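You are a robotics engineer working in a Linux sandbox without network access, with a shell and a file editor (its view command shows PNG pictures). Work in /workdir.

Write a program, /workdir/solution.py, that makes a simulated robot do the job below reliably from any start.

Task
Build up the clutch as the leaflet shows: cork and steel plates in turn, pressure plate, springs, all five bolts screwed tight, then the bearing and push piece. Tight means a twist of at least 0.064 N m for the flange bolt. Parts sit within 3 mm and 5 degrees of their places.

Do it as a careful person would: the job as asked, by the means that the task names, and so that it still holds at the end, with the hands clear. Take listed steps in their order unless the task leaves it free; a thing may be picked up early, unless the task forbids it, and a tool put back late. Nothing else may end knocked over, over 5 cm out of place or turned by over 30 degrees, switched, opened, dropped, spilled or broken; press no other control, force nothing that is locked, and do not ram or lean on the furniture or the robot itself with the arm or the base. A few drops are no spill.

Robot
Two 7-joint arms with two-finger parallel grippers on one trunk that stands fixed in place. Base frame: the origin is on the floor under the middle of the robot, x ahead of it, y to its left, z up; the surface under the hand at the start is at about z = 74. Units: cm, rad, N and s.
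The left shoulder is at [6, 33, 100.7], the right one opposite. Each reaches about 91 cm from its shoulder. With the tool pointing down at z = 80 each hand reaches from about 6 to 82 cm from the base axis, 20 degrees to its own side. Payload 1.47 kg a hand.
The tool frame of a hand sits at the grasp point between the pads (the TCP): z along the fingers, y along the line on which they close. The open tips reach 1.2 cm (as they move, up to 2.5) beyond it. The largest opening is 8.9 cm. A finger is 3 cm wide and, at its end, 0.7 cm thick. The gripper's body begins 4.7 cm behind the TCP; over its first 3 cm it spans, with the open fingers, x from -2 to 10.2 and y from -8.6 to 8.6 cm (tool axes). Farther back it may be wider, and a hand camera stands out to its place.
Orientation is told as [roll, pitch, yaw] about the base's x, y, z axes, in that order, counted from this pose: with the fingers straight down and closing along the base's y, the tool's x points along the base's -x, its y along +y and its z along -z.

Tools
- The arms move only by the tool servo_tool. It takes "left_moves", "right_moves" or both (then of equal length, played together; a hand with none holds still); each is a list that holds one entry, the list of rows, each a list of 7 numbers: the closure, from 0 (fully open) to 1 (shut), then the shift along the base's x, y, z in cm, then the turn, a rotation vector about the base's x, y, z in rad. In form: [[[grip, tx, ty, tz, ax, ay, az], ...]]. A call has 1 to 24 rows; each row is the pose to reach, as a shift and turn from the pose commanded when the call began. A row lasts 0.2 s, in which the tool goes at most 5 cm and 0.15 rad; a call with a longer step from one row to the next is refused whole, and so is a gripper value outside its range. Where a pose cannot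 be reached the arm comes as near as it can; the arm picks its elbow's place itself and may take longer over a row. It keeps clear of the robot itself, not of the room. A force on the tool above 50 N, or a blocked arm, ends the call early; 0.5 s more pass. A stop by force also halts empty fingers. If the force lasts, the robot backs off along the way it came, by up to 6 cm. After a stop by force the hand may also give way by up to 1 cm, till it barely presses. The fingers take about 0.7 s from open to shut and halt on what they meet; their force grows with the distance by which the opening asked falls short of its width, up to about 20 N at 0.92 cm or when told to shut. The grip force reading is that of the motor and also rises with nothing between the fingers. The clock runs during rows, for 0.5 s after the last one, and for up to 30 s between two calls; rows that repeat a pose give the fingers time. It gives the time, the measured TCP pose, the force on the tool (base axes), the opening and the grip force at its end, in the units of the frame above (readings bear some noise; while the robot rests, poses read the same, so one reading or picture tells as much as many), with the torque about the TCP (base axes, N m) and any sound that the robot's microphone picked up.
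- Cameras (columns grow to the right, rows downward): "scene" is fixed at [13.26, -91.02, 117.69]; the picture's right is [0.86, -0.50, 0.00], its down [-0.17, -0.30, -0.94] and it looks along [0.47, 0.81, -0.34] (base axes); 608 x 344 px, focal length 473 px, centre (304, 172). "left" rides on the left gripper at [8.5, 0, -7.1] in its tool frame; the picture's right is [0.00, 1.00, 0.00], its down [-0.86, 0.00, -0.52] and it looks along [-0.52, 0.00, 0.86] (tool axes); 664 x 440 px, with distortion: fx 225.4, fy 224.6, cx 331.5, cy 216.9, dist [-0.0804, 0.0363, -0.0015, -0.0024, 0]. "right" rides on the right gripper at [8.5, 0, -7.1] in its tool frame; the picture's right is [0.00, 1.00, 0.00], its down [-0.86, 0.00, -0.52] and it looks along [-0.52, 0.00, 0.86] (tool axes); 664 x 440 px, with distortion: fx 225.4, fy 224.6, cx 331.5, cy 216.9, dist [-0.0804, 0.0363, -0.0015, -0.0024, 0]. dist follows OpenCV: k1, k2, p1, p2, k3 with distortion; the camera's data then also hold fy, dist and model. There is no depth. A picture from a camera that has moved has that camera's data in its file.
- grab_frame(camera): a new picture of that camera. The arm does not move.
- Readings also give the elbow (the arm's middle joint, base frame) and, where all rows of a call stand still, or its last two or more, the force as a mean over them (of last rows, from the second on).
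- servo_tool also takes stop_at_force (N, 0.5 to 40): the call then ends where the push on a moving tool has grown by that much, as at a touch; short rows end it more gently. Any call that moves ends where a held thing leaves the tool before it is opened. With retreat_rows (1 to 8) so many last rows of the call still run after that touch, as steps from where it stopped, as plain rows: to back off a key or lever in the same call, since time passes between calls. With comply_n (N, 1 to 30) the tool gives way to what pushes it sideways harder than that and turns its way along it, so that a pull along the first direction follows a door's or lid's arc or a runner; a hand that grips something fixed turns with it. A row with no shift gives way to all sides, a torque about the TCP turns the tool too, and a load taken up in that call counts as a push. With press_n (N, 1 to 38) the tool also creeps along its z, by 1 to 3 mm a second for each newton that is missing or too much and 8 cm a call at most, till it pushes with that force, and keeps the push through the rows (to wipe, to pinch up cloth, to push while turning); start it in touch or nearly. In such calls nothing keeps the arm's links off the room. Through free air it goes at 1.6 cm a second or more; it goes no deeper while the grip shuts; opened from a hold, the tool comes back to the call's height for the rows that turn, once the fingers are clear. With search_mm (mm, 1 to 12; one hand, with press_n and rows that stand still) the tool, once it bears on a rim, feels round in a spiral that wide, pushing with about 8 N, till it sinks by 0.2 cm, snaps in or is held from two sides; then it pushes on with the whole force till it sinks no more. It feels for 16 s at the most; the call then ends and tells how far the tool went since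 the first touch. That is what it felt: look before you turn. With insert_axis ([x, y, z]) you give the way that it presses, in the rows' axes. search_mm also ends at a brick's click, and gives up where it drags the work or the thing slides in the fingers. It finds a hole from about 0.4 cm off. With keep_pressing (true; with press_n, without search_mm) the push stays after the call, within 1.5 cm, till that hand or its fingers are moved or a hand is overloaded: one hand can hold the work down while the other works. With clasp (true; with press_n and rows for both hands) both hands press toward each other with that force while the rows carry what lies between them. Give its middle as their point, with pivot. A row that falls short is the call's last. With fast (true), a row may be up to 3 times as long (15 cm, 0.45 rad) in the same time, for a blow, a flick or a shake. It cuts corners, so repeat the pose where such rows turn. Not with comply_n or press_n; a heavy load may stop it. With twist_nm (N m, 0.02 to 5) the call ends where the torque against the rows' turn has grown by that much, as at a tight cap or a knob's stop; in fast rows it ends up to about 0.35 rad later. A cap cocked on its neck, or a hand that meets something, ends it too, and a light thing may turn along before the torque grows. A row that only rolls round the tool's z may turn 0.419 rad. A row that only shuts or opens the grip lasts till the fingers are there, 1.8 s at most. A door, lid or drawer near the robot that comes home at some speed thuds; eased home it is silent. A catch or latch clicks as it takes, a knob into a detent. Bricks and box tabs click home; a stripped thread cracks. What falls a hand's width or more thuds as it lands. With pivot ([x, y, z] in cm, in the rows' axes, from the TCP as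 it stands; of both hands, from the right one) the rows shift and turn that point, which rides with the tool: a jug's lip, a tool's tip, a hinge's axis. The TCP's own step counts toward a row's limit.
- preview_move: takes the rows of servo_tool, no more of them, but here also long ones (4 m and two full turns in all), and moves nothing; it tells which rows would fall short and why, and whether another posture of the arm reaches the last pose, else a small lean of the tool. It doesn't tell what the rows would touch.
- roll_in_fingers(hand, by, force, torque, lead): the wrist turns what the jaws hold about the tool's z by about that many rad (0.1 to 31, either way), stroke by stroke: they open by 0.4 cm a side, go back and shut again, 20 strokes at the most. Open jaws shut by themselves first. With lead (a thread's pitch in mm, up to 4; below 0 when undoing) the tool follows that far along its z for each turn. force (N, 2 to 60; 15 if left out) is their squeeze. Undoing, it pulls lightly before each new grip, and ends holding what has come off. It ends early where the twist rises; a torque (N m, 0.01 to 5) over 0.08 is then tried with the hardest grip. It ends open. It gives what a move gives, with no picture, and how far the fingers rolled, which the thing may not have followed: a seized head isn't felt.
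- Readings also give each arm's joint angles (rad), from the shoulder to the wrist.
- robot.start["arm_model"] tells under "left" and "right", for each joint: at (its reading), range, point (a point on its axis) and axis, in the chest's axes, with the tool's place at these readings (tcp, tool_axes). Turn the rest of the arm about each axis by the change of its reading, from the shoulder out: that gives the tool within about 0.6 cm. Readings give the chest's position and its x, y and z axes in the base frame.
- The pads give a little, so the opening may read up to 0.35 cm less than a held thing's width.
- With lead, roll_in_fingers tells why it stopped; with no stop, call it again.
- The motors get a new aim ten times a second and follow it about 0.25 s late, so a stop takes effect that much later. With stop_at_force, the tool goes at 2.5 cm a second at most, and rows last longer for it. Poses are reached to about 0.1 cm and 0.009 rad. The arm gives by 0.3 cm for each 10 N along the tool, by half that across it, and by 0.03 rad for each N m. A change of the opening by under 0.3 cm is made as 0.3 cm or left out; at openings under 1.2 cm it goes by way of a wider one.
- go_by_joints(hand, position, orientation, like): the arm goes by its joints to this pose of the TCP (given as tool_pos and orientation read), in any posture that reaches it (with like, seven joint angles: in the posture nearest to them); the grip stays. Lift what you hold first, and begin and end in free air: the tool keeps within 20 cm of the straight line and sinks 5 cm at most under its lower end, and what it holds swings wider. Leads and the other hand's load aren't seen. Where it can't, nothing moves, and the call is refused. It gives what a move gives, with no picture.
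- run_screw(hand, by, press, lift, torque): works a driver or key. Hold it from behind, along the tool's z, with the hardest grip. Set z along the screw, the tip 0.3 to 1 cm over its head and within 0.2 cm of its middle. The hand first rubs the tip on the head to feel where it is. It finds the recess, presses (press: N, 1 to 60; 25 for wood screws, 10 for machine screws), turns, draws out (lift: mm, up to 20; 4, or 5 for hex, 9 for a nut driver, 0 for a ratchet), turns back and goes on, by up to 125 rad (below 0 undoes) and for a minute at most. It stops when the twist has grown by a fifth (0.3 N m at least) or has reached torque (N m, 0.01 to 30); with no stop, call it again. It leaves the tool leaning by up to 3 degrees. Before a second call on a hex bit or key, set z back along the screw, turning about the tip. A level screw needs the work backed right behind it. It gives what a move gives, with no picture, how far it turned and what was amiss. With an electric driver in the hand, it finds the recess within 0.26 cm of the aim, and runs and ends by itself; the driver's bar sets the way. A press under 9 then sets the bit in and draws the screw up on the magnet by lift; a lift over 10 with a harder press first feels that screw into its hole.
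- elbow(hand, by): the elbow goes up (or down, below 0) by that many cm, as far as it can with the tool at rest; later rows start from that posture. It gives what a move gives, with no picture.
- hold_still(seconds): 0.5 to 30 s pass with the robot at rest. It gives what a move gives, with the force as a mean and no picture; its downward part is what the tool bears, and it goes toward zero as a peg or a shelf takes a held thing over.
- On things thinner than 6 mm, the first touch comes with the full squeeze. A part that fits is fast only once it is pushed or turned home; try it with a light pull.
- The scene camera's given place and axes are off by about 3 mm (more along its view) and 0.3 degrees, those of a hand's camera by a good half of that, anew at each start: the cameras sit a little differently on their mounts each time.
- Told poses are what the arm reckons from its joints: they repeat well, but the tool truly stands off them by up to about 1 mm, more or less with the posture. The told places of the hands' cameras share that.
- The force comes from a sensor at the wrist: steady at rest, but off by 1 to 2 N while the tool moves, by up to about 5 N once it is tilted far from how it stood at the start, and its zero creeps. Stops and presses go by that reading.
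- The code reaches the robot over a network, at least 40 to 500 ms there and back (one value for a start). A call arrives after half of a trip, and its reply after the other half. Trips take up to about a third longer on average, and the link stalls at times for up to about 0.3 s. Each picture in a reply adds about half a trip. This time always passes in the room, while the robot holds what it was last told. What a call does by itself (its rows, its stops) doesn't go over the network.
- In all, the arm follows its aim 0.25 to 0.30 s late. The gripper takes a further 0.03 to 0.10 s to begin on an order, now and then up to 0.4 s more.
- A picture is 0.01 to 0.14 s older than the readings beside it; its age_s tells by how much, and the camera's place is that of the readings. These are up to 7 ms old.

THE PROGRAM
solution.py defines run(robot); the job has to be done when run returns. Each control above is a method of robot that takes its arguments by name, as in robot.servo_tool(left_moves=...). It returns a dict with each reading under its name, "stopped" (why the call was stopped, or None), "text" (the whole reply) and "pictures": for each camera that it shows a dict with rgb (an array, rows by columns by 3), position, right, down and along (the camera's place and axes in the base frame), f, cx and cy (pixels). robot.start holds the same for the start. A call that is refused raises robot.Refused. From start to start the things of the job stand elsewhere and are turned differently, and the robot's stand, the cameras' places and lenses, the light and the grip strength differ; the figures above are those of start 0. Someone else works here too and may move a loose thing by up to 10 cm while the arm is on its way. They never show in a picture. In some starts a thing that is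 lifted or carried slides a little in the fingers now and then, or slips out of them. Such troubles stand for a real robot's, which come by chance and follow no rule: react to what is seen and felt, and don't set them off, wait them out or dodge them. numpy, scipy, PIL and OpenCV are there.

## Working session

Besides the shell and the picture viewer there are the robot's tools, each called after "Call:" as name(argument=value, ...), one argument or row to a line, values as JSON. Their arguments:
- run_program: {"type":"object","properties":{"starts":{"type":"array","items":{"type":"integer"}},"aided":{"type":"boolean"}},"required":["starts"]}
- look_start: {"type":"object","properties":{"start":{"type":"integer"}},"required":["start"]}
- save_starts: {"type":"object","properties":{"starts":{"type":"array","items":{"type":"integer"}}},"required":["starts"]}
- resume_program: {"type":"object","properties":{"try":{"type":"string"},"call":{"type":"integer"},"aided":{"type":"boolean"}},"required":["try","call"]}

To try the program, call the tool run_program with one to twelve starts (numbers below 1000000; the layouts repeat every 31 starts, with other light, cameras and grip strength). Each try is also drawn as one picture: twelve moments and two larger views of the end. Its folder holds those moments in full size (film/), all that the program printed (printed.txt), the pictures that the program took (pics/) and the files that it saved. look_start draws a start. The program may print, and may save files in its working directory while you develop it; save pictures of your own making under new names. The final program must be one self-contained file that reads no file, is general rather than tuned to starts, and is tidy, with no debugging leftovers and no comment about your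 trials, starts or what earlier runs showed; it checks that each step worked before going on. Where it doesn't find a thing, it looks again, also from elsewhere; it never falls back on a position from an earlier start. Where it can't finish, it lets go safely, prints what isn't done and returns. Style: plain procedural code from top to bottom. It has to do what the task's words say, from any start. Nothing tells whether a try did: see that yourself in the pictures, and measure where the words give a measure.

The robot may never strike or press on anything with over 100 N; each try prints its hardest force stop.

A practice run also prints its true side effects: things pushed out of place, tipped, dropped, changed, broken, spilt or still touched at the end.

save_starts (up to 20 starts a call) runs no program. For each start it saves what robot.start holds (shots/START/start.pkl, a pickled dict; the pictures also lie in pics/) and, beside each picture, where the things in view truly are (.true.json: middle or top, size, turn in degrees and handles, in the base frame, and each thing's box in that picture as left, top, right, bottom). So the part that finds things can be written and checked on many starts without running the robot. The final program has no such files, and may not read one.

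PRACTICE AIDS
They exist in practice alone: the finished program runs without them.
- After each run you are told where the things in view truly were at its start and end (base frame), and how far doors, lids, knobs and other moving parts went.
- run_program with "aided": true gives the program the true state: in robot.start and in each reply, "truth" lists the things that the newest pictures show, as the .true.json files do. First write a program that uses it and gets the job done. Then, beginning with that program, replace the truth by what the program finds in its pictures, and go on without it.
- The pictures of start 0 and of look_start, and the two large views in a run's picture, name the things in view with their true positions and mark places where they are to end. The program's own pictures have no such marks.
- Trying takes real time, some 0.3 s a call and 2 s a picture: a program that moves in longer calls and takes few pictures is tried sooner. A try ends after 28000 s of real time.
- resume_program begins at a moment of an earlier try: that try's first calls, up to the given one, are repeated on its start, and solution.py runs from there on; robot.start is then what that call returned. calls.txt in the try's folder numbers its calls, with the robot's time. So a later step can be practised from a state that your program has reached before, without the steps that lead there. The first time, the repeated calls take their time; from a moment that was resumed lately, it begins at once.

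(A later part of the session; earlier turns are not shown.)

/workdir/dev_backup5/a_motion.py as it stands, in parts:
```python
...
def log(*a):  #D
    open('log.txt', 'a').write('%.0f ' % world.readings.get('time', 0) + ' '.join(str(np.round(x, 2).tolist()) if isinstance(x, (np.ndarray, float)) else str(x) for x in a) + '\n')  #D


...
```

```bash
cd /workdir; grep -n -E 'STEP|TRY|seen|grip|shut|drag|SETBACK|set down|stopped: [^s]|short|pass' runs/022_start28/log.txt | awk -F: '$1>150' | cut -c1-190 | head -130
```

```text
151:430 TRY spring [55.24, -4.75, 74.73] 0
153:443  seen spring [55.21, -4.76, 74.73] tilt 89 yaw 0 fit 0.89 pic 67 TRUTH [-0.11, -0.04, -0.03] yaw -69 tilt 90
156:448  grip left rough lean 0.00 cost 4.0 open 4.7 rise 0.53 [54.93, -5.5, 77.23]
157:456  shut short 0.0 gap 0.0 of 3.4 [0.29, -0.13, 0.73] [-0.1, 0.9, 9.9]
158:459 SETBACK the grip on the spring failed
162:497 TRY spring [59.45, -42.71, 74.74] 0
163:513  seen spring [59.44, -42.79, 74.74] tilt 89 yaw 0 fit 0.90 pic 82 TRUTH [-0.14, -0.01, -0.04] yaw 146 tilt 90
166:521  grip right fit lean 0.95 cost 2.5 open 2.8 rise 0.00 [60.73, -40.91, 76.87]
167:527  shut short 0.0 gap 1.43 of 1.5 [0.04, -0.09, 0.0] [-0.1, -1.3, -0.3]
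178:563 == STEP 10 spring
179:563 TRY spring [76.13, 28.62, 74.67] 0
182:574    fell short left [75.66, 29.55, 81.72] [73.41, 30.29, 101.08] [0.18, 1.06, -0.8, 0.36, 0.7, 1.81, -1.21]
183:584  seen spring [76.08, 28.61, 74.77] tilt 89 yaw 0 fit 0.89 pic 88 TRUTH [-0.08, -0.01, -0.07] yaw -64 tilt 90
186:588  grip left rough lean 0.00 cost 1.6 open 2.8 rise 0.32 [76.07, 28.63, 77.09]
187:594  shut short 0.0 gap 1.43 of 1.5 [-0.05, -0.03, -0.01] [0.6, 0.9, 0.3]
188:608  set down spring [41.83, 1.96, 74.78] [1.0, -0.08, 0.0]
189:608 TRY spring [41.83, 1.96, 74.78] 0
190:618  seen spring [41.87, 2.01, 74.75] tilt 89 yaw 0 fit 0.88 pic 91 TRUTH [-0.17, -0.01, -0.05] yaw 86 tilt 90
193:623  grip right fit lean 0.95 cost 2.5 open 2.8 rise 0.00 [39.57, 2.22, 76.84]
194:630  shut short 0.0 gap 1.43 of 1.5 [0.05, -0.05, 0.0] [-0.9, -0.9, -0.2]
220:734 SETBACK the spring does not go in
221:746  set down spring [41.64, 1.96, 75.6] [-0.0, -0.0, 1.0]
225:783 TRY spring [40.57, 2.07, 74.71] 0
226:799  seen spring [40.63, 2.08, 74.75] tilt 89 yaw 0 fit 0.88 pic 112 TRUTH [-0.13, 0.02, -0.05] yaw 88 tilt 90
229:804  grip right fit lean 0.95 cost 2.5 open 2.8 rise 0.00 [38.35, 2.22, 76.85]
230:810  shut short 0.0 gap 1.43 of 1.5 [0.03, -0.09, -0.01] [-0.5, -0.9, -0.1]
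242:845 == STEP 11 spring
243:845 TRY spring [76.65, 17.48, 75.2] 0
246:862  seen spring [76.59, 17.47, 75.25] tilt 89 yaw 0 fit 0.88 pic 118 TRUTH [-0.09, 0.03, -0.05] yaw -35 tilt 90
249:867  grip left rough lean 0.10 cost 2.5 open 4.9 rise 0.00 [76.41, 17.52, 77.19]
250:875  shut short 0.0 gap 3.43 of 3.6 [0.04, -0.0, -0.04] [0.9, 0.4, 0.1]
251:885  set down spring [47.5, 1.0, 74.78] [0.42, 0.91, -0.0]
252:885 TRY spring [47.5, 1.0, 74.78] 0
253:891  seen spring [47.55, 1.0, 74.71] tilt 89 yaw 0 fit 0.91 pic 121 TRUTH [-0.15, 0.0, -0.01] yaw -24 tilt 90
256:895  grip left fit lean 0.95 cost 2.5 open 2.8 rise 0.00 [48.48, 3.1, 76.83]
257:902  shut short 0.0 gap 1.43 of 1.5 [-0.02, -0.02, -0.04] [0.4, 0.0, -1.5]
269:939 == STEP 12 spring
270:939 TRY spring [55.84, -4.55, 74.8] 1
271:946  seen spring [55.87, -4.65, 74.77] tilt 89 yaw 0 fit 0.87 pic 127 TRUTH [-0.17, 0.05, 0.03] yaw -22 tilt 90
274:952  grip right rough lean 0.00 cost 3.4 open 4.7 rise 0.45 [55.85, -4.64, 77.23]
275:959  shut short 0.0 gap 0.0 of 3.4 [0.26, 0.08, 0.64] [0.0, -0.3, 10.0]
276:963 SETBACK the grip on the spring failed
282:1007 TRY spring [56.16, -4.54, 74.74] 2
283:1022  seen spring [56.17, -4.55, 74.69] tilt 89 yaw 0 fit 0.88 pic 142 TRUTH [-0.07, -0.05, 0.01] yaw -66 tilt 90
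286:1028  drag right [56.16, -4.55, 77.93] lean 0.00 [-3.23, 1.34, 0.0]
288:1046   dragged [-3.28, 1.35, -0.14]
289:1057  seen spring [55.83, -4.02, 74.77] tilt 89 yaw 0 fit 0.89 pic 145 TRUTH [-0.13, 0.02, -0.07] yaw -63 tilt 90
292:1062  grip right fit lean 0.95 cost 3.9 open 2.3 rise 0.21 [53.81, -5.05, 77.11]
293:1067  shut short 0.0 gap 1.43 of 1.5 [-0.01, 0.03, -0.01] [-0.4, 0.2, 0.3]
303:1095 == STEP 13 bolt
304:1095 TRY bolt [74.12, -11.01, 75.5] 0
305:1107  seen bolt [74.12, -11.02, 75.5] tilt 0 yaw 0 fit 0.79 pic 151 
308:1111  grip right fit lean 0.00 cost 0.0 open 2.5 rise 0.00 [74.12, -11.03, 78.24]
309:1116  shut short 0.0 gap 1.32 of 1.2 [0.02, 0.02, -0.04] [-0.1, 0.0, 0.0]
326:1323    stopped: the twist at the wrist rose to the torque asked for
330:1330 == STEP 14 bolt
331:1330 TRY bolt [74.13, -15.02, 75.5] 0
332:1339  seen bolt [74.13, -15.04, 75.5] tilt 0 yaw 0 fit 0.76 pic 156 
335:1342  grip right fit lean 0.00 cost 0.0 open 2.5 rise 0.00 [74.12, -15.04, 78.24]
336:1349  shut short 0.0 gap 1.32 of 1.2 [0.02, -0.04, -0.01] [-0.6, -0.3, 0.5]
349:1528    stopped: the twist at the wrist rose to the torque asked for
353:1536 == STEP 15 bolt
354:1536 TRY bolt [43.76, -4.43, 74.98] 0
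355:1545  seen bolt [43.77, -4.5, 74.94] tilt 108 yaw 0 fit 0.83 pic 161 TRUTH [-0.17, 0.1, -0.04] yaw 116 tilt 108
358:1548  grip right pass lean 0.00 cost 0.0 open 1.9 rise 0.00 [44.61, -6.25, 77.24]
359:1553  shut short 0.0 gap 0.57 of 0.6 [0.05, 0.01, -0.0] [-0.6, -0.3, 0.0]
362:1567  pass short 0.0 [0.05, 0.06, -0.07] gap 1.24 [0.2, 1.4, -0.9]
376:1753    stopped: the twist at the wrist rose to the torque asked for
380:1760 == STEP 16 bolt
381:1760 TRY bolt [52.57, -12.99, 74.94] 0
382:1766  seen bolt [52.57, -12.97, 74.95] tilt 108 yaw 0 fit 0.72 pic 167 
385:1772  grip left rough lean 0.00 cost 2.7 open 3.1 rise 0.36 [51.83, -13.24, 77.38]
386:1781  shut short 0.0 gap 1.76 of 1.8 [-0.05, 0.04, -0.02] [0.8, -0.6, 0.6]
387:1796  set down bolt [42.0, 1.5, 74.97] [0.94, -0.15, -0.31]
388:1796 TRY bolt [42.0, 1.5, 74.97] 0
389:1805  seen bolt [42.1, 1.38, 74.88] tilt 107 yaw 0 fit 0.82 pic 170 
392:1809  grip left pass lean 0.00 cost 0.0 open 1.9 rise 0.00 [40.15, 1.65, 77.24]
393:1814  shut short 0.0 gap 0.57 of 0.6 [-0.01, 0.06, -0.0] [0.5, 0.1, 0.4]
396:1832  pass short 0.0 [0.05, -0.04, -0.02] gap 1.19 [-0.1, 0.5, 0.8]
412:2033    stopped: the twist at the wrist rose to the torque asked for
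416:2040 == STEP 17 bolt
417:2040 TRY bolt [71.08, -23.73, 74.92] 0
418:2049  seen bolt [71.09, -23.8, 74.9] tilt 108 yaw 0 fit 0.79 pic 176 
421:2054  grip right pass lean 0.00 cost 1.3 open 1.6 rise 0.15 [69.2, -24.4, 77.41]
423:2062  shut short 0.23 gap 0.0 of 0.6 [-0.03, 0.0, 0.23] [0.2, 0.4, 0.2]
424:2064 SETBACK the grip on the bolt failed
427:2096 TRY bolt [71.28, -23.53, 74.89] 1
428:2114  seen bolt [71.28, -23.57, 74.92] tilt 108 yaw 0 fit 0.80 pic 191 
434:2124  grip right pass lean 0.00 cost 1.3 open 1.6 rise 0.14 [69.43, -24.21, 77.41]
436:2130  shut short 0.28 gap 0.0 of 0.6 [-0.02, 0.02, 0.28] [0.5, 0.5, 0.3]
437:2132 SETBACK the grip on the bolt failed
441:2168 TRY bolt [71.33, -23.49, 74.93] 2
443:2190  seen bolt [71.32, -23.53, 74.95] tilt 107 yaw 0 fit 0.80 pic 207 
450:2201  drag right [71.56, -23.46, 78.43] lean 0.00 [-2.47, -2.47, 0.0]
452:2212   dragged [-2.44, -2.55, -0.32]
453:2222  seen bolt [70.66, -24.22, 74.83] tilt 51 yaw 0 fit 0.82 pic 212 
456:2229  grip right rough lean 0.50 cost 4.0 open 3.1 rise 0.40 [70.39, -24.2, 77.76]
457:2236  shut short 0.0 gap 0.0 of 1.8 [0.15, 0.01, 0.55] [-1.7, -0.2, 7.1]
458:2239 SETBACK the grip on the bolt failed
462:2276 TRY bolt [71.24, -25.54, 74.91] 2
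463:2296  seen bolt [71.21, -25.59, 74.92] tilt 107 yaw 0 fit 0.81 pic 227 
466:2301  drag right [71.42, -25.69, 78.33] lean 0.00 [-3.23, -1.34, 0.0]
468:2314   dragged [-3.27, -1.39, -0.26]
469:2324  seen bolt [69.89, -25.99, 74.79] tilt 55 yaw 0 fit 0.84 pic 230 
472:2330  drag right [70.26, -26.42, 78.44] lean 0.00 [-3.23, -1.34, 0.0]
474:2342   dragged [-3.19, -1.37, -0.47]
475:2353  seen bolt [69.65, -27.2, 74.97] tilt 108 yaw 0 fit 0.82 pic 233 
478:2358  grip right pass lean 0.10 cost 0.2 open 1.9 rise 0.00 [68.99, -25.6, 77.42]
479:2367  shut short 0.0 gap 0.57 of 0.6 [-0.05, 0.06, 0.03] [0.3, 0.6, 0.5]
481:2379  set down bolt [41.95, -0.05, 74.97] [0.95, -0.01, -0.31]
482:2379 TRY bolt [41.95, -0.05, 74.97] 0
484:2391  seen bolt [41.97, -0.16, 74.89] tilt 108 yaw 0 fit 0.81 pic 236 
487:2396  grip left pass lean 0.00 cost 0.0 open 1.9 rise 0.00 [40.0, -0.14, 77.23]
488:2402  shut short 0.0 gap 0.57 of 0.6 [-0.03, 0.03, -0.03] [0.5, -1.0, 0.4]
492:2420  pass short 0.0 [0.05, 0.02, -0.06] gap 1.24 [-0.1, 0.2, 0.5]
504:2604    stopped: the twist at the wrist rose to the torque asked for
508:2610 == STEP 18 bearing
509:2610 TRY bearing [75.96, 1.83, 75.0] 0
510:2623  seen bearing [75.89, 1.78, 75.0] tilt 0 yaw 0 fit 0.93 pic 242 TRUTH [-0.09, 0.02, 0.0] yaw 84 tilt 0
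513:2632  grip left fit lean 0.20 cost 1.1 open 3.8 rise 0.05 [75.39, 1.79, 77.42]
514:2638  shut short 0.0 gap 2.57 of 2.5 [0.0, -0.04, -0.03] [0.5, -0.7, -0.3]
522:2667 == STEP 19 push piece
523:2667 TRY push piece [70.8, -10.53, 75.2] 0
524:2676  seen push piece [70.8, -10.54, 75.2] tilt 0 yaw 0 fit 0.76 pic 247 TRUTH [-0.2, 0.04, 0.0] yaw 105 tilt 0
527:2686  grip right fit lean 0.00 cost 0.0 open 2.9 rise 0.00 [70.79, -10.54, 78.23]
528:2691  shut short 0.0 gap 1.57 of 1.6 [-0.01, -0.06, -0.04] [0.3, 1.1, 0.2]
```

```bash
cd /workdir; sed -n '/STEP 19/,$p' runs/022_start15/log.txt | grep -v contorted | cut -c1-190 | head -70; grep -B12 -A3 'bolt is not in its seat' runs/022_start14/log.txt | cut -c1-190
```

```text
3186 == STEP 19 push piece
3186 TRY push piece [42.4, 0.27, 74.99] 1
3191  seen push piece [42.42, 0.21, 74.85] tilt 90 yaw 0 fit 0.76 pic 286 TRUTH [-0.02, -0.11, -0.05] yaw 101 tilt 90
3199    last view 3.57 0.74
3199  hover push piece [42.45, 0.23, 74.87] tilt 90 yaw 0 fit 0.80 pic 287 TRUTH [-0.05, -0.13, -0.07] yaw 101 tilt 90
3199  grip left pass lean 0.00 cost 0.0 open 2.2 rise 0.00 [44.27, 0.56, 76.96]
3204  shut short 0.0 gap 0.96 of 0.9 [0.0, -0.01, 0.06] [0.3, 0.0, 0.0]
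3211   expected push piece [41.02, 0.01, 90.0] tilt 45 yaw 79 fit 1.00 pic 288 TRUTH [0.08, -0.21, 0.0] yaw -170 tilt 44
3211   measured push piece [41.08, 0.04, 90.67] tilt 27 yaw 80 fit 0.80 pic 288 TRUTH [0.02, -0.24, -0.67] yaw -170 tilt 44
3221  pass short 0.0 [0.04, -0.14, -0.03] gap 0.0 [-0.1, -2.6, 0.5]
3228 SETBACK the push piece was not taken over
3238    stopped: stopped in row 9 (left hand): the force on the tool changed by as much as was asked; the commanded p
3241  set down push piece [46.96, -1.26, 75.18] [0.71, 0.07, 0.7]
3281 SURVEY pic 300 pus[47, -1] MISSING []
3281 TRY push piece [46.84, -1.1, 74.94] 0
3292  seen push piece [46.86, -1.14, 74.91] tilt 90 yaw 0 fit 0.78 pic 302 TRUTH [0.14, -0.16, -0.11] yaw -91 tilt 90
3296    last view 3.59 0.67
3296  hover push piece [46.84, -1.14, 74.93] tilt 90 yaw 0 fit 0.79 pic 303 TRUTH [0.16, -0.16, -0.13] yaw -91 tilt 90
3296  grip right pass lean 0.00 cost 0.0 open 2.2 rise 0.00 [45.0, -1.06, 77.02]
3301  shut short 0.0 gap 0.96 of 0.9 [-0.02, 0.03, 0.01] [-0.4, 0.2, 0.6]
3308   expected push piece [40.95, -0.01, 90.06] tilt 45 yaw 92 fit 1.00 pic 304 TRUTH [0.05, 0.31, 0.04] yaw 5 tilt 45
3308   measured push piece [41.0, 0.22, 90.6] tilt 36 yaw 92 fit 0.80 pic 304 TRUTH [0.0, 0.08, -0.5] yaw 5 tilt 45
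3318  pass short 0.0 [-0.0, 0.07, 0.04] gap 0.0 [0.3, 2.1, 2.2]
3324 SETBACK the push piece was not taken over
3332    stopped: stopped in row 9 (right hand): the force on the tool changed by as much as was asked; the commanded 
3335  set down push piece [42.0, 0.01, 74.8] [0.98, -0.18, -0.0]
3374 SURVEY pic 316 pus[41, 0] MISSING []
3374 TRY push piece [41.47, 0.34, 74.98] 1
3393  seen push piece [41.53, 0.29, 74.88] tilt 90 yaw 0 fit 0.82 pic 318 TRUTH [0.07, -0.09, -0.08] yaw -100 tilt 90
3398    last view 3.27 0.74
3398  hover push piece [41.53, 0.29, 74.88] tilt 90 yaw 0 fit 0.83 pic 319 TRUTH [0.07, -0.09, -0.08] yaw -100 tilt 90
3398  grip right fit lean 0.95 cost 3.0 open 2.9 rise 0.00 [43.59, -0.09, 77.0]
3406  shut short 0.0 gap 1.57 of 1.6 [0.02, 0.03, -0.01] [-0.4, -0.3, 0.6]
3418   expected push piece [54.2, -3.8, 86.5] tilt 0 yaw 120 fit 1.00 pic 320 TRUTH [0.0, 0.2, 0.0] yaw 29 tilt 2
3418   measured push piece [54.15, -3.74, 86.78] tilt 26 yaw 120 fit 0.31 pic 320 TRUTH [0.05, 0.14, -0.28] yaw 29 tilt 2
3423   posts [] [0.0, 0.0, 0.0]
3423  seat right [62.2, -11.91, 85.7] entry 86.1 lean 0.63 q7 1.1
3427   feel [-0.19, -0.04] depth 0.08 [-1.7, -0.8, 5.1]
3432   feel [0.1, 0.05] depth 0.4 [-0.2, -0.8, 0.2]
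3440    stopped: stopped in row 12 (right hand): the force on the tool changed by as much as was asked; the commanded
3440   top push piece [0.03, 0.02, -0.07]
1171    stopped: stopped in row 11 (right hand): the force on the tool changed by as much as was asked; the commanded
1171   top bolt [0.05, -0.01, 0.02]
1261    stopped: the grip shut on nothing
1261   rolled ['fingers rolled: 11.589'] [0.17, -0.03, 0.1] 0.0
1269    stopped: stopped in row 12 (right hand): the force on the tool changed by as much as was asked; the commanded
1269   top bolt [0.02, 0.03, -0.09]
1281    stopped: the jaws are shut, and hold nothing
1281   rolled ['fingers rolled: 0.0'] [0.03, 0.03, 0.1] 0.0
1286    stopped: stopped in row 12 (right hand): the force on the tool changed by as much as was asked; the commanded
1286   top bolt [0.02, 0.04, -0.1]
1298    stopped: the grip shut on nothing
1298   rolled ['fingers rolled: 0.0'] [-0.1, 0.04, 0.09] 0.0
1299 SETBACK the bolt is not in its seat
1311    contorted right [1.42, 0.29, -1.18, 2.26, 0.58, 0.05, -0.21] [0.09, 0.2, -0.01, 2.18, -1.27, 0.06, 1.33]
1328    contorted left [-0.39, -0.92, 0.74, 2.8, 0.26, 0.72, 0.66] [0.32, -0.63, 0.0, 2.84, -0.69, 0.7, 1.41]
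1356  on plate bolt [55.0, -7.2, 83.07] tilt 108 yaw 0 fit 0.51 pic 123 TRUTH [2.4, -0.1, -0.27] yaw 116 tilt 0
```

```bash
cd /workdir; for s in 14 15 18 19 29; do grep -B4 'not where it was' runs/022_start$s/log.txt | grep -E 'TRY|not found|set down' | cut -c1-200 | sed "s/^/$s: /"; done; grep -h ' pass short' runs/02[12]*/log.txt | awk '{print $4, $9}' | sort | uniq -c | sort -k3 | tail -30
```

```text
14: 1806 TRY bolt [76.86, -13.99, 76.33] 0
14: 1817    not found; saw [('push piece', [76.8, -14.0, 75.4], 0.6), ('bolt', [81.2, -20.1, 75.2], np.float64(0.63)), ('bolt', [81.2, -12.0, 75.1], np.float64(0.49))] pic 139
15: 257 TRY cork [60.8, 10.66, 75.59] 0
15: 272    not found; saw [] pic 42
15: 2545  set down bolt [42.11, -0.03, 75.18] [0.8, 0.12, -0.59]
15: 2545 TRY bolt [42.11, -0.03, 75.18] 0
15: 2554    not found; saw [('push piece', [42.4, 0.3, 74.9], 0.77)] pic 249
18: 277 TRY cork [44.01, 5.26, 75.5] 0
18: 293    not found; saw [('bearing', [37.6, 10.4, 75.3], np.float64(0.53))] pic 42
19: 1936  set down bolt [38.52, -4.44, 75.18] [0.8, -0.09, -0.59]
19: 1936 TRY bolt [38.52, -4.44, 75.18] 0
19: 1954    not found; saw [('push piece', [38.7, -4.4, 74.8], 0.81)] pic 156
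19: 2236 TRY bearing [75.86, 11.74, 75.45] 0
19: 2251    not found; saw [('bearing', [75.1, 11.4, 76.4], np.float64(0.51))] pic 175
29: 1313 TRY bolt [47.61, -31.2, 74.88] 0
29: 1323    not found; saw [] pic 120
      2 0.0 0.0
      4 0.0 1.19
      9 0.0 1.2
      1 0.0 1.21
      3 0.0 1.22
     11 0.0 1.23
     10 0.0 1.24
     21 0.0 1.25
      1 0.0 1.29
      5 0.0 1.43
      7 0.0 1.44
      4 0.0 1.45
      3 0.0 1.48
      1 0.0 1.6
```

```bash
cd /workdir; awk '$1>880 && $1<1500' runs/022_start14/log.txt | grep -v contorted | cut -c1-200; cat > dev/t48.py <<'E'
import glob,re,sys,numpy as np
R={}
for f in sorted(glob.glob('/workdir/runs/0[12][0-9]_start*/log.txt')):
    L=open(f).read().split('\n')
    for i,l in enumerate(L):
        if ' pass short' in l:
            e=next((x for x in L[i:i-6:-1] if 'expected' in x),''); m=next((x for x in L[i:i-6:-1] if 'measured' in x),'')
            g=lambda x:re.search(r'(?:expected|measured) ([a-z ]+) \[.*?\] tilt (\d+) .* fit ([\d.]+) pic (\d+) TRUTH (\[.*?\]) yaw \S+ tilt (\d+)',x)
            a,b=g(e),g(m)
            if a and b: R.setdefault(a.group(1),[]).append((f.split('/')[3],a.group(4),eval(a.group(5)),eval(b.group(5)),int(a.group(2)),int(b.group(2)),int(a.group(6)),b.group(3)))
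for k,v in R.items():
    print(k)
    for x in v: print('  ',*x)
E
python dev/t48.py
```

```text
893   rolled ['fingers rolled: 19.024'] [0.12, 0.06, 0.01] 1.91
969   rolled ['fingers rolled: 15.359'] [0.13, 0.04, -0.23] 1.91
992    stopped: the twist at the wrist rose to the torque asked for
992   rolled ['fingers rolled: 3.142'] [0.17, 0.02, -0.25] 1.91
1000    stopped: stopped in row 12 (right hand): the force on the tool changed by as much as was asked; the commanded
1000   top bolt [-0.03, 0.02, -0.23]
1001 == STEP 14 bolt
1001 TRY bolt [68.92, -2.01, 75.5] 0
1010  seen bolt [68.86, -2.1, 75.5] tilt 0 yaw 0 fit 0.79 pic 106 TRUTH [0.14, 0.1, -0.0] yaw -90 tilt 0
1013    last view 2.89 0.77
1013  hover bolt [68.86, -2.1, 75.5] tilt 0 yaw 0 fit 0.82 pic 107 TRUTH [0.14, 0.1, -0.0] yaw -90 tilt 0
1013  grip right fit lean 0.00 cost 0.0 open 2.5 rise 0.00 [68.86, -2.1, 78.24]
1022  shut short 0.0 gap 1.2 of 1.2 [-0.0, -0.02, -0.0] [-0.7, 0.4, 0.2]
1032   expected bolt [51.63, -1.8, 86.48] tilt 0 yaw -160 fit 1.00 pic 108 TRUTH [-0.13, 0.0, -0.08] yaw 109 tilt 1
1032   measured bolt [51.52, -1.83, 86.48] tilt 3 yaw -160 fit 0.81 pic 108 TRUTH [-0.02, 0.03, -0.08] yaw 109 tilt 1
1034   posts [1, 4] [-0.04, 0.02, 0.0]
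1034  seat right [57.19, -7.34, 85.99] entry 86.44 lean 0.05 q7 0.2
1042    stopped: stopped in row 7 (right hand): the force on the tool changed by as much as was asked; the commanded 
1042   rim 0.05
1047   feel [0.09, 0.04] depth 0.37 [1.3, 0.9, 2.6]
1054    stopped: stopped in row 10 (right hand): the force on the tool changed by as much as was asked; the commanded
1054   top bolt [-0.01, 0.02, 0.38]
1126   rolled ['fingers rolled: 19.042'] [0.11, 0.04, 0.06] 1.91
1165    stopped: the grip shut on nothing
1165   rolled ['fingers rolled: 3.194'] [0.07, -0.05, 0.25] 0.0
1171    stopped: stopped in row 11 (right hand): the force on the tool changed by as much as was asked; the commanded
1171   top bolt [0.05, -0.01, 0.02]
1261    stopped: the grip shut on nothing
1261   rolled ['fingers rolled: 11.589'] [0.17, -0.03, 0.1] 0.0
1269    stopped: stopped in row 12 (right hand): the force on the tool changed by as much as was asked; the commanded
1269   top bolt [0.02, 0.03, -0.09]
1281    stopped: the jaws are shut, and hold nothing
1281   rolled ['fingers rolled: 0.0'] [0.03, 0.03, 0.1] 0.0
1286    stopped: stopped in row 12 (right hand): the force on the tool changed by as much as was asked; the commanded
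1286   top bolt [0.02, 0.04, -0.1]
1298    stopped: the grip shut on nothing
1298   rolled ['fingers rolled: 0.0'] [-0.1, 0.04, 0.09] 0.0
1299 SETBACK the bolt is not in its seat
1356  on plate bolt [55.0, -7.2, 83.07] tilt 108 yaw 0 fit 0.51 pic 123 TRUTH [2.4, -0.1, -0.27] yaw 116 tilt 0
1356  on plate push piece [55.26, -12.98, 82.17] tilt 30 yaw 0 fit 0.63 pic 123 
1356 SURVEY pic 123 bea[81, 17] bol[86, -37] bol[77, -14] bol[47, -4] bol[69, -18] pus[55, -13] MISSING []
1356 TRY bolt [68.9, -18.11, 75.5] 0
1371  seen bolt [68.85, -18.05, 75.5] tilt 0 yaw 0 fit 0.73 pic 125 
1378    last view 2.89 0.48
1378  hover bolt [68.87, -18.03, 75.5] tilt 0 yaw 0 fit 0.67 pic 126 
1378  grip right fit lean 0.00 cost 0.0 open 2.5 rise 0.00 [68.87, -18.03, 78.24]
1383  shut short 0.0 gap 1.2 of 1.2 [-0.01, 0.06, -0.07] [-0.5, 0.7, -0.2]
1389   expected bolt [63.71, -16.19, 86.44] tilt 0 yaw 79 fit 1.00 pic 127 
1389   measured bolt [63.8, -16.1, 86.42] tilt 1 yaw 79 fit 0.80 pic 127 
1392   posts [4] [0.0, 0.0, 0.0]
1392  seat right [57.15, -7.46, 85.95] entry 86.4 lean 0.03 q7 -0.0
1398    stopped: stopped in row 3 (right hand): the force on the tool changed by as much as was asked; the commanded 
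1398   rim 1.03
1405   feel [0.11, -0.15] depth 0.45 [1.9, 3.8, 0.8]
1413    stopped: stopped in row 12 (right hand): the force on the tool changed by as much as was asked; the commanded
1413   top bolt [0.06, 0.01, -0.13]
1424    stopped: the jaws are shut, and hold nothing
1424   rolled ['fingers rolled: 0.0'] [0.03, 0.04, 0.11] 0.0
1430    stopped: stopped in row 12 (right hand): the force on the tool changed by as much as was asked; the commanded
1430   top bolt [0.05, -0.06, -0.14]
1442    stopped: the grip shut on nothing
1442   rolled ['fingers rolled: 0.0'] [0.0, 0.03, 0.1] 0.0
1447    stopped: stopped in row 12 (right hand): the force on the tool changed by as much as was asked; the commanded
1447   top bolt [0.05, -0.02, -0.12]
spring
   017_start5 23 [-0.05, -0.1, -0.07] [-0.13, -0.06, 0.0] 44 38 136 0.88
   017_start5 45 [-0.03, 0.01, 0.15] [-0.07, -0.04, 0.23] 44 43 135 0.90
   018_start0 87 [-0.02, -0.1, 0.12] [0.01, -0.03, 0.2] 44 38 135 0.88
   018_start0 94 [-0.02, -0.04, 0.05] [0.04, -0.03, 0.07] 44 43 133 0.90
   018_start0 100 [-0.0, -0.02, 0.07] [0.06, -0.07, 0.05] 44 37 45 0.88
   018_start0 110 [-0.03, -0.0, 0.02] [0.01, -0.03, 0.08] 44 40 46 0.89
   018_start0 116 [-0.11, 0.0, 0.06] [-0.05, -0.01, 0.08] 44 37 45 0.89
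   018_start0 122 [0.0, 0.01, -0.03] [0.03, -0.02, 0.04] 44 40 46 0.90
   018_start0 128 [-0.03, -0.08, -0.12] [0.03, -0.06, -0.08] 44 37 134 0.89
   018_start0 138 [0.01, 0.07, -0.06] [0.02, -0.02, 0.05] 44 40 134 0.90
   018_start0 153 [0.09, 0.05, -0.0] [0.06, -0.0, 0.08] 44 42 46 0.90
   018_start0 159 [-0.05, -0.13, -0.13] [-0.01, -0.09, -0.06] 44 37 135 0.88
   018_start2 65 [0.04, 0.07, 0.0] [0.12, 0.12, 0.06] 43 39 133 0.89
   018_start2 72 [0.05, 0.11, -0.01] [0.1, 0.05, 0.08] 44 43 46 0.91
   018_start2 82 [0.06, 0.01, 0.08] [0.12, 0.02, 0.12] 44 40 46 0.89
   018_start3 71 [0.08, 0.0, 0.06] [0.07, -0.21, -0.11] 44 37 46 0.90
   018_start3 92 [-0.01, -0.1, -0.03] [-0.03, -0.18, 0.08] 44 37 133 0.86
   018_start3 103 [-0.01, -0.08, 0.12] [-0.07, -0.13, 0.19] 44 43 134 0.90
   018_start4 196 [0.04, -0.02, 0.14] [0.06, -0.02, 0.18] 44 39 135 0.87
   018_start7 61 [0.04, 0.1, 0.18] [0.03, -0.02, 0.33] 44 40 134 0.88
   018_start7 71 [-0.06, -0.14, -0.04] [0.03, -0.06, 0.07] 44 38 45 0.86
   018_start7 81 [-0.11, -0.01, 0.09] [-0.05, -0.06, 0.07] 44 39 46 0.87
   018_start9 99 [0.02, -0.04, 0.02] [0.01, -0.08, 0.1] 44 38 135 0.85
   019_start7 13 [0.0, 0.09, -0.03] [0.06, 0.02, 0.09] 44 41 135 0.91
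   021_start0 76 [0.05, 0.06, -0.01] [0.08, -0.04, -0.13] 44 38 45 0.89
   021_start0 83 [0.04, -0.12, 0.13] [0.05, -0.07, -0.02] 43 39 134 0.91
   021_start14 90 [0.14, 0.12, -0.04] [0.15, -0.02, -0.01] 44 41 45 0.89
   021_start16 83 [0.02, -0.02, -0.03] [0.05, -0.13, -0.02] 44 41 46 0.90
   021_start17 91 [-0.01, -0.03, 0.03] [-0.05, -0.04, 0.01] 44 43 135 0.90
   021_start17 101 [0.07, -0.11, -0.15] [-0.01, 0.02, -0.41] 44 32 134 0.90
   021_start21 138 [-0.08, 0.03, 0.05] [0.0, 0.11, -0.2] 45 35 134 0.90
   021_start21 145 [-0.1, -0.01, 0.2] [-0.01, 0.12, -0.0] 44 34 135 0.91
   021_start21 158 [0.05, 0.03, 0.05] [0.09, 0.02, 0.11] 45 46 135 0.90
   021_start23 86 [-0.03, -0.07, 0.1] [-0.02, -0.14, 0.05] 44 40 46 0.89
   021_start24 72 [-0.0, 0.06, 0.01] [-0.05, -0.04, -0.0] 44 40 45 0.92
   021_start24 82 [0.05, -0.02, 0.09] [-0.01, -0.09, -0.05] 44 37 135 0.90
   021_start3 92 [0.01, -0.16, -0.01] [-0.01, -0.36, -0.14] 44 34 134 0.90
   021_start3 105 [-0.04, -0.13, 0.06] [-0.07, -0.31, -0.16] 50 37 52 0.89
   021_start4 138 [-0.1, 0.02, 0.02] [-0.06, -0.04, -0.16] 44 36 45 0.90
   021_start7 71 [-0.04, 0.02, 0.18] [-0.02, -0.1, 0.09] 44 38 133 0.90
   021_start7 81 [0.04, 0.07, 0.1] [0.07, 0.01, -0.2] 44 36 133 0.90
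   021_start7 91 [-0.11, 0.09, 0.16] [-0.01, 0.02, -0.12] 44 37 133 0.90
   022_start19 105 [0.03, -0.0, -0.01] [0.04, -0.07, -0.04] 45 41 47 0.91
bolt
   017_start5 78 [-0.03, 0.0, -0.17] [-0.11, -0.02, -0.17] 54 52 52 0.77
   018_start2 114 [0.06, -0.01, -0.08] [0.11, -0.03, -0.01] 53 52 54 0.78
   018_start3 114 [0.1, -0.15, -0.11] [0.05, -0.22, -0.19] 54 53 51 0.77
   018_start3 120 [-0.06, -0.17, -0.05] [-0.07, -0.23, 0.05] 53 52 53 0.79
   018_start3 126 [0.05, -0.04, -0.29] [-0.02, -0.1, -0.34] 53 52 54 0.78
   018_start3 132 [0.04, -0.19, -0.02] [0.01, -0.3, 0.13] 54 52 52 0.75
   018_start3 138 [0.09, -0.03, -0.07] [0.03, -0.15, -0.17] 53 51 52 0.78
   018_start3 144 [0.03, -0.2, -0.14] [-0.01, -0.28, -0.01] 53 51 54 0.75
   018_start3 150 [0.07, 0.02, -0.26] [0.03, -0.07, -0.35] 53 52 52 0.78
   018_start3 156 [0.01, -0.14, -0.05] [0.01, -0.23, 0.09] 53 51 52 0.78
   018_start3 162 [0.03, -0.11, -0.14] [-0.05, -0.15, -0.17] 54 52 51 0.77
   018_start3 168 [-0.05, -0.2, -0.01] [-0.06, -0.31, 0.15] 53 53 53 0.78
   018_start3 174 [0.04, -0.06, -0.22] [-0.05, -0.12, -0.27] 53 51 52 0.74
   018_start4 233 [0.01, 0.0, 0.08] [-0.03, 0.0, 0.09] 54 52 53 0.79
   018_start4 239 [0.0, -0.06, -0.0] [0.03, -0.02, -0.03] 53 52 52 0.82
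   018_start4 245 [0.02, 0.04, 0.01] [0.0, 0.02, 0.01] 53 51 52 0.83
   018_start4 251 [0.05, -0.01, 0.03] [0.04, 0.03, 0.03] 54 52 52 0.82
   018_start9 118 [-0.02, -0.09, -0.01] [-0.02, -0.2, 0.18] 53 54 54 0.80
   018_start9 143 [0.04, -0.07, -0.22] [0.02, -0.24, 0.04] 53 52 54 0.73
   021_start0 125 [0.08, -0.09, -0.1] [0.06, -0.09, -0.45] 53 45 49 0.78
   021_start4 155 [0.07, 0.08, 0.1] [0.07, 0.2, -0.09] 54 47 53 0.83
   022_start15 277 [0.02, -0.07, 0.06] [0.02, -0.09, 0.12] 54 54 54 0.81
   022_start20 145 [0.04, 0.06, -0.08] [-0.02, 0.1, -0.44] 54 45 52 0.79
   022_start27 145 [-0.04, 0.14, 0.09] [-0.11, 0.11, -0.31] 54 47 52 0.76
   022_start28 163 [0.03, 0.06, 0.03] [-0.14, 0.11, -0.26] 54 47 52 0.77
push piece
   021_start23 183 [0.01, -0.15, 0.11] [0.0, -0.17, -0.13] 44 38 45 0.83
   022_start15 288 [0.08, -0.21, 0.0] [0.02, -0.24, -0.67] 45 27 44 0.80
   022_start15 304 [0.05, 0.31, 0.04] [0.0, 0.08, -0.5] 45 36 45 0.80
```

```bash
cd /workdir; cat > dev/t49.py <<'E'
import glob,re,sys,numpy as np
for f in sorted(glob.glob('/workdir/runs/%s_start*/log.txt'%sys.argv[1])):
    L=open(f).read().split('\n'); out={}; last=None; hand='?'
    for i,l in enumerate(L):
        m=re.search(r' seat (\w+)',l)
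        if m: hand=m.group(1)[0]
        m=re.search(r' top ([a-z ]+) (\[.*\])',l)
        if m: last=(m.group(1),eval(m.group(2))[2],hand)
        if ('== STEP' in l or i==len(L)-1) and last: out.setdefault(last[0],[]).append('%s%d'%(last[2],round(last[1]*100))); last=None
    print(f.split('/')[3][4:].ljust(8),' | '.join(k[:2]+' '+' '.join(v) for k,v in out.items()))
E
python dev/t49.py '02[12]'; grep -h rolled runs/022_start{20,22,25,26}/log.txt | cut -c1-80 | head -50
```

```text
start0   pl r-11 | sp r-10 r-11 r-12 r-9 r-10 | bo r-9 l-8 l-7 r-7 r-10 | be l-8 | pu r-8
start10  pl r-9 | sp l-4 r-14 l-5 l-5 l-5 | bo l-5 l-3 l-5 l-6 l-3 | be l-4 | pu r-6
start14  pl r-20 | sp r-25 r-23 l-10 r-22
start16  pl r-9 | sp r-9 r-7 l-16 l-10 r-9 | bo r-9 r-7 r-7 r-8 r-8 | be r-6 | pu r-6
start17  pl r-6 | sp r-9 r-7 l-15 r-6 l-16 | bo r-5 l-14 r-6 l-14 r-6 | be r-55
start21  pl r-9 | sp r-9 l-6 l-8 r-10 r-12 | bo r-7 l-6 r-9 r-8 r-7 | be r-9 | pu r-9
start23  pl r-2 | sp r-3 r-3 r-6 r-4 r-4 | bo r-1 r-3 r-2 l-15 r-3 | be r-3 | pu r-3
start24  pl r-16 | sp r-13 l-9 l-8 r-14 r-14 | bo r-13 l-9 r-11 r-13 r-14 | be l-7 | pu r-11
start3   pl r0 | sp r-1 l-12 r-3 l-13 r-1 | bo r-3 r0 r-4 r-1 l-9 | be l-10 | pu r1
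start4   pl r2 | sp r-2 r1 r0 r-1 r0 | bo r1 l-14 l-13 l-11 l-13 | be r2 | pu r2
start6   pl r-7 | sp l-10 l-9 r-2 l-10 r-7 | bo r-2 l-10 l-9 r-5
start7   pl r-6 | sp r-7 l-7 r-9 l-9 l-7 | bo l-4 l-6 l-6 l-6 l-6 | be r-6 | pu r-6
start13  pl r-5 | sp r-6 l-6 r-7 l-6 r-5 | bo r-7 r-7 l-5 r-7 r-6 | be l-3 | pu r-4
start14  pl r-20 | sp r-25 r-24 l-8 r-22 l-10 | bo r-23 r-22 r-20 r-22 l-8 | be l-6 | pu r-19
start15  pl r-8 | sp r-9 r-8 r-9 r-11 r-9 | bo r-7 r-8 r-9 r-7 r-10 | be l-8 | pu r-7
start18  pl r-11 | sp r-10 l-8 r-11 l-9 l-10 | bo r-9 r-13 r-11 r-10 r-10 | be r-6 | pu r-9
start19  pl r-8 | sp r-10 l-16 r-9 r-11 r-11 | bo r-8 r-9 r-9 r-9 l-9 | be l-14 | pu l-16
start20  pl r-11 | sp r-13 l-7 r-11 r-12 r-12 | bo r-11 l-8 l-7 r-10 r-13 | be l-8 | pu r-10
start22  pl r-8 | sp r-9 r-8 l-8 l-8 l-8 | bo l-6 l-6 l-5 r-8 r-8 | be r-8 | pu r-7
start25  pl r-11 | sp r-5 r-8 r-9 r-8 l-25 | bo r-7 l-22 l-22 r-8 l-24 | be r-6 | pu r-7
start26  pl r-6 | sp r-8 r-7 l-12 l-12 r-9 | bo r-6 r-6 r-8 r-8 l-9 | be r-6 | pu r-6
start27  pl r-7 | sp l-7 l-7 l-7 r-14 r-8 | bo l-6 l-6 l-6 l-8 l-4 | be l-5 | pu l-6
start28  pl r-7 | sp r-8 r-8 r-10 l-8 r-9 | bo r-5 r-7 l-4 r-7 r-9 | be l-5 | pu r-7
start29  pl r-14 | sp r-15 r-12 r-11 r-16 r-10 | bo r-16 r-15 r-17 r-15 r-14 | be r-17 | pu r-15
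1109   rolled ['fingers rolled: 18.5'] [-0.0, -0.17, -0.37] 1.88
1182   rolled ['fingers rolled: 18.5'] [0.03, -0.2, -0.6] 1.88
1335   rolled ['fingers rolled: 18.675'] [0.01, -0.07, -0.41] 1.88
1402   rolled ['fingers rolled: 18.85'] [0.05, -0.1, -0.69] 1.88
1421   rolled ['fingers rolled: 0.035'] [0.03, -0.09, -0.7] 1.88
1607   rolled ['fingers rolled: 18.675'] [-0.05, -0.07, -0.5] 1.88
1680   rolled ['fingers rolled: 17.977'] [-0.09, -0.06, -0.75] 1.88
1882   rolled ['fingers rolled: 18.5'] [-0.07, -0.16, -0.2] 2.09
1949   rolled ['fingers rolled: 18.85'] [-0.0, -0.11, -0.6] 1.88
1969   rolled ['fingers rolled: 0.367'] [-0.03, -0.12, -0.61] 1.88
2141   rolled ['fingers rolled: 19.024'] [0.0, -0.14, -0.2] 2.09
2215   rolled ['fingers rolled: 17.977'] [-0.03, -0.18, -0.53] 1.88
816   rolled ['fingers rolled: 18.675'] [-0.01, -0.01, -0.36] 2.16
884   rolled ['fingers rolled: 19.024'] [0.04, -0.04, -0.66] 2.12
903   rolled ['fingers rolled: 0.175'] [0.03, -0.08, -0.68] 1.93
1030   rolled ['fingers rolled: 18.867'] [0.09, -0.1, -0.19] 2.0
1098   rolled ['fingers rolled: 18.85'] [0.04, -0.07, -0.55] 1.93
1116   rolled ['fingers rolled: 0.017'] [0.05, -0.09, -0.51] 1.93
1246   rolled ['fingers rolled: 19.042'] [0.04, -0.13, -0.18] 1.93
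1321   rolled ['fingers rolled: 17.959'] [0.05, -0.06, -0.41] 1.93
1464   rolled ['fingers rolled: 18.5'] [0.13, 0.03, -0.24] 2.0
1538   rolled ['fingers rolled: 18.483'] [0.12, -0.03, -0.54] 1.93
1682   rolled ['fingers rolled: 18.85'] [0.08, -0.0, -0.37] 1.93
1756   rolled ['fingers rolled: 17.959'] [0.07, 0.06, -0.65] 1.93
1034   rolled ['fingers rolled: 18.675'] [-0.07, 0.06, -0.29] 1.87
1109   rolled ['fingers rolled: 17.942'] [-0.12, 0.04, -0.6] 1.87
1235   rolled ['fingers rolled: 18.5'] [0.07, -0.03, -0.36] 2.15
1304   rolled ['fingers rolled: 19.199'] [-0.02, -0.04, -0.44] 2.15
1323   rolled ['fingers rolled: 0.279'] [-0.01, -0.06, -0.44] 1.99
1446   rolled ['fingers rolled: 19.024'] [-0.01, 0.0, -0.13] 1.91
1526   rolled ['fingers rolled: 17.942'] [-0.05, 0.03, -0.26] 1.91
1708   rolled ['fingers rolled: 19.024'] [-0.12, 0.02, -0.33] 1.87
1784   rolled ['fingers rolled: 17.942'] [-0.07, 0.05, -0.68] 1.87
1923   rolled ['fingers rolled: 18.675'] [0.03, 0.01, -0.27] 1.87
1998   rolled ['fingers rolled: 18.117'] [0.1, 0.08, -0.48] 1.87
801   rolled ['fingers rolled: 19.024'] [-0.11, -0.07, -0.24] 2.08
870   rolled ['fingers rolled: 18.85'] [-0.13, -0.07, -0.44] 1.87
889   rolled ['fingers rolled: 0.017'] [-0.11, -0.07, -0.43] 1.87
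1013   rolled ['fingers rolled: 19.024'] [-0.14, -0.05, -0.28] 2.08
1088   rolled ['fingers rolled: 17.959'] [-0.11, -0.03, -0.49] 1.87
1239   rolled ['fingers rolled: 19.042'] [-0.06, -0.04, -0.2] 1.87
1316   rolled ['fingers rolled: 17.959'] [-0.12, -0.06, -0.45] 1.87
1451   rolled ['fingers rolled: 19.024'] [-0.13, -0.09, -0.19] 1.87
1518   rolled ['fingers rolled: 18.5'] [-0.14, -0.06, -0.44] 1.87
1538   rolled ['fingers rolled: 0.175'] [-0.15, -0.06, -0.44] 1.87
1766   rolled ['fingers rolled: 18.675'] [-0.01, -0.02, -0.18] 1.87
1842   rolled ['fingers rolled: 17.959'] [-0.08, -0.01, -0.35] 1.92
```

```bash
cd /workdir; awk '$1>1445 && $1<1830' runs/022_start14/log.txt | grep -v -E 'contorted|stopped in row' | cut -c1-170
```

```text
1447   top bolt [0.05, -0.02, -0.12]
1521    stopped: the twist at the wrist rose to the torque asked for
1521   rolled ['fingers rolled: 8.063'] [0.16, 0.03, -0.26] 1.32
1529   top bolt [0.0, 0.02, -0.22]
1530 == STEP 15 bolt
1530 TRY bolt [47.44, -3.74, 75.08] 0
1544  seen bolt [47.48, -3.82, 75.01] tilt 109 yaw 0 fit 0.75 pic 130 
1550    last view 2.67 0.74
1550  hover bolt [47.49, -3.82, 75.02] tilt 109 yaw 0 fit 0.77 pic 131 
1550  grip left rough lean 0.10 cost 2.4 open 3.1 rise 0.39 [46.9, -3.84, 77.51]
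1556  shut short 0.0 gap 1.76 of 1.8 [-0.05, -0.01, -0.03] [0.3, -0.1, 0.0]
1572  set down bolt [42.04, -0.05, 74.97] [0.95, -0.01, -0.31]
1572 TRY bolt [42.04, -0.05, 74.97] 0
1578  seen bolt [42.01, -0.03, 74.88] tilt 107 yaw 0 fit 0.84 pic 133 
1582    last view 2.67 0.77
1582  hover bolt [41.99, -0.03, 74.9] tilt 107 yaw 0 fit 0.85 pic 134 
1582  grip left pass lean 0.00 cost 0.0 open 1.9 rise 0.00 [40.04, 0.06, 77.22]
1588  shut short 0.0 gap 0.57 of 0.6 [-0.03, -0.03, -0.01] [0.7, -0.3, -0.1]
1595   expected bolt [41.01, 0.01, 89.93] tilt 53 yaw -87 fit 1.00 pic 135 
1595   measured bolt [40.99, -0.02, 89.95] tilt 53 yaw -87 fit 0.79 pic 135 
1604  pass short 0.0 [-0.08, 0.01, 0.01] gap 1.2 [-0.4, 1.0, -0.4]
1613   expected bolt [47.49, -6.79, 86.45] tilt 0 yaw -160 fit 1.00 pic 136 
1613   measured bolt [47.49, -6.77, 86.44] tilt 2 yaw -160 fit 0.81 pic 136 
1615   posts [2, 3, 4] [-0.05, 0.0, 0.0]
1615  seat right [53.89, -8.44, 86.13] entry 86.58 lean 0.04 q7 0.1
1621   rim -0.03
1628   feel [0.06, 0.01] depth 0.38 [0.7, 2.7, 2.6]
1635   top bolt [0.06, -0.01, 0.37]
1707   rolled ['fingers rolled: 19.042'] [0.15, -0.0, -0.04] 1.91
1774   rolled ['fingers rolled: 15.708'] [0.17, 0.05, -0.22] 1.91
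1797    stopped: the twist at the wrist rose to the torque asked for
1797   rolled ['fingers rolled: 2.339'] [0.14, 0.05, -0.12] 1.89
1805   top bolt [-0.01, 0.02, -0.2]
1806 == STEP 16 bolt
1806 TRY bolt [76.86, -13.99, 76.33] 0
1817    not found; saw [('push piece', [76.8, -14.0, 75.4], 0.6), ('bolt', [81.2, -20.1, 75.2], np.float64(0.63)), ('bolt', [81.2, -12.0, 75.1], np.float64(0.49))] pic 13
1817 SETBACK the bolt is not where it was
```

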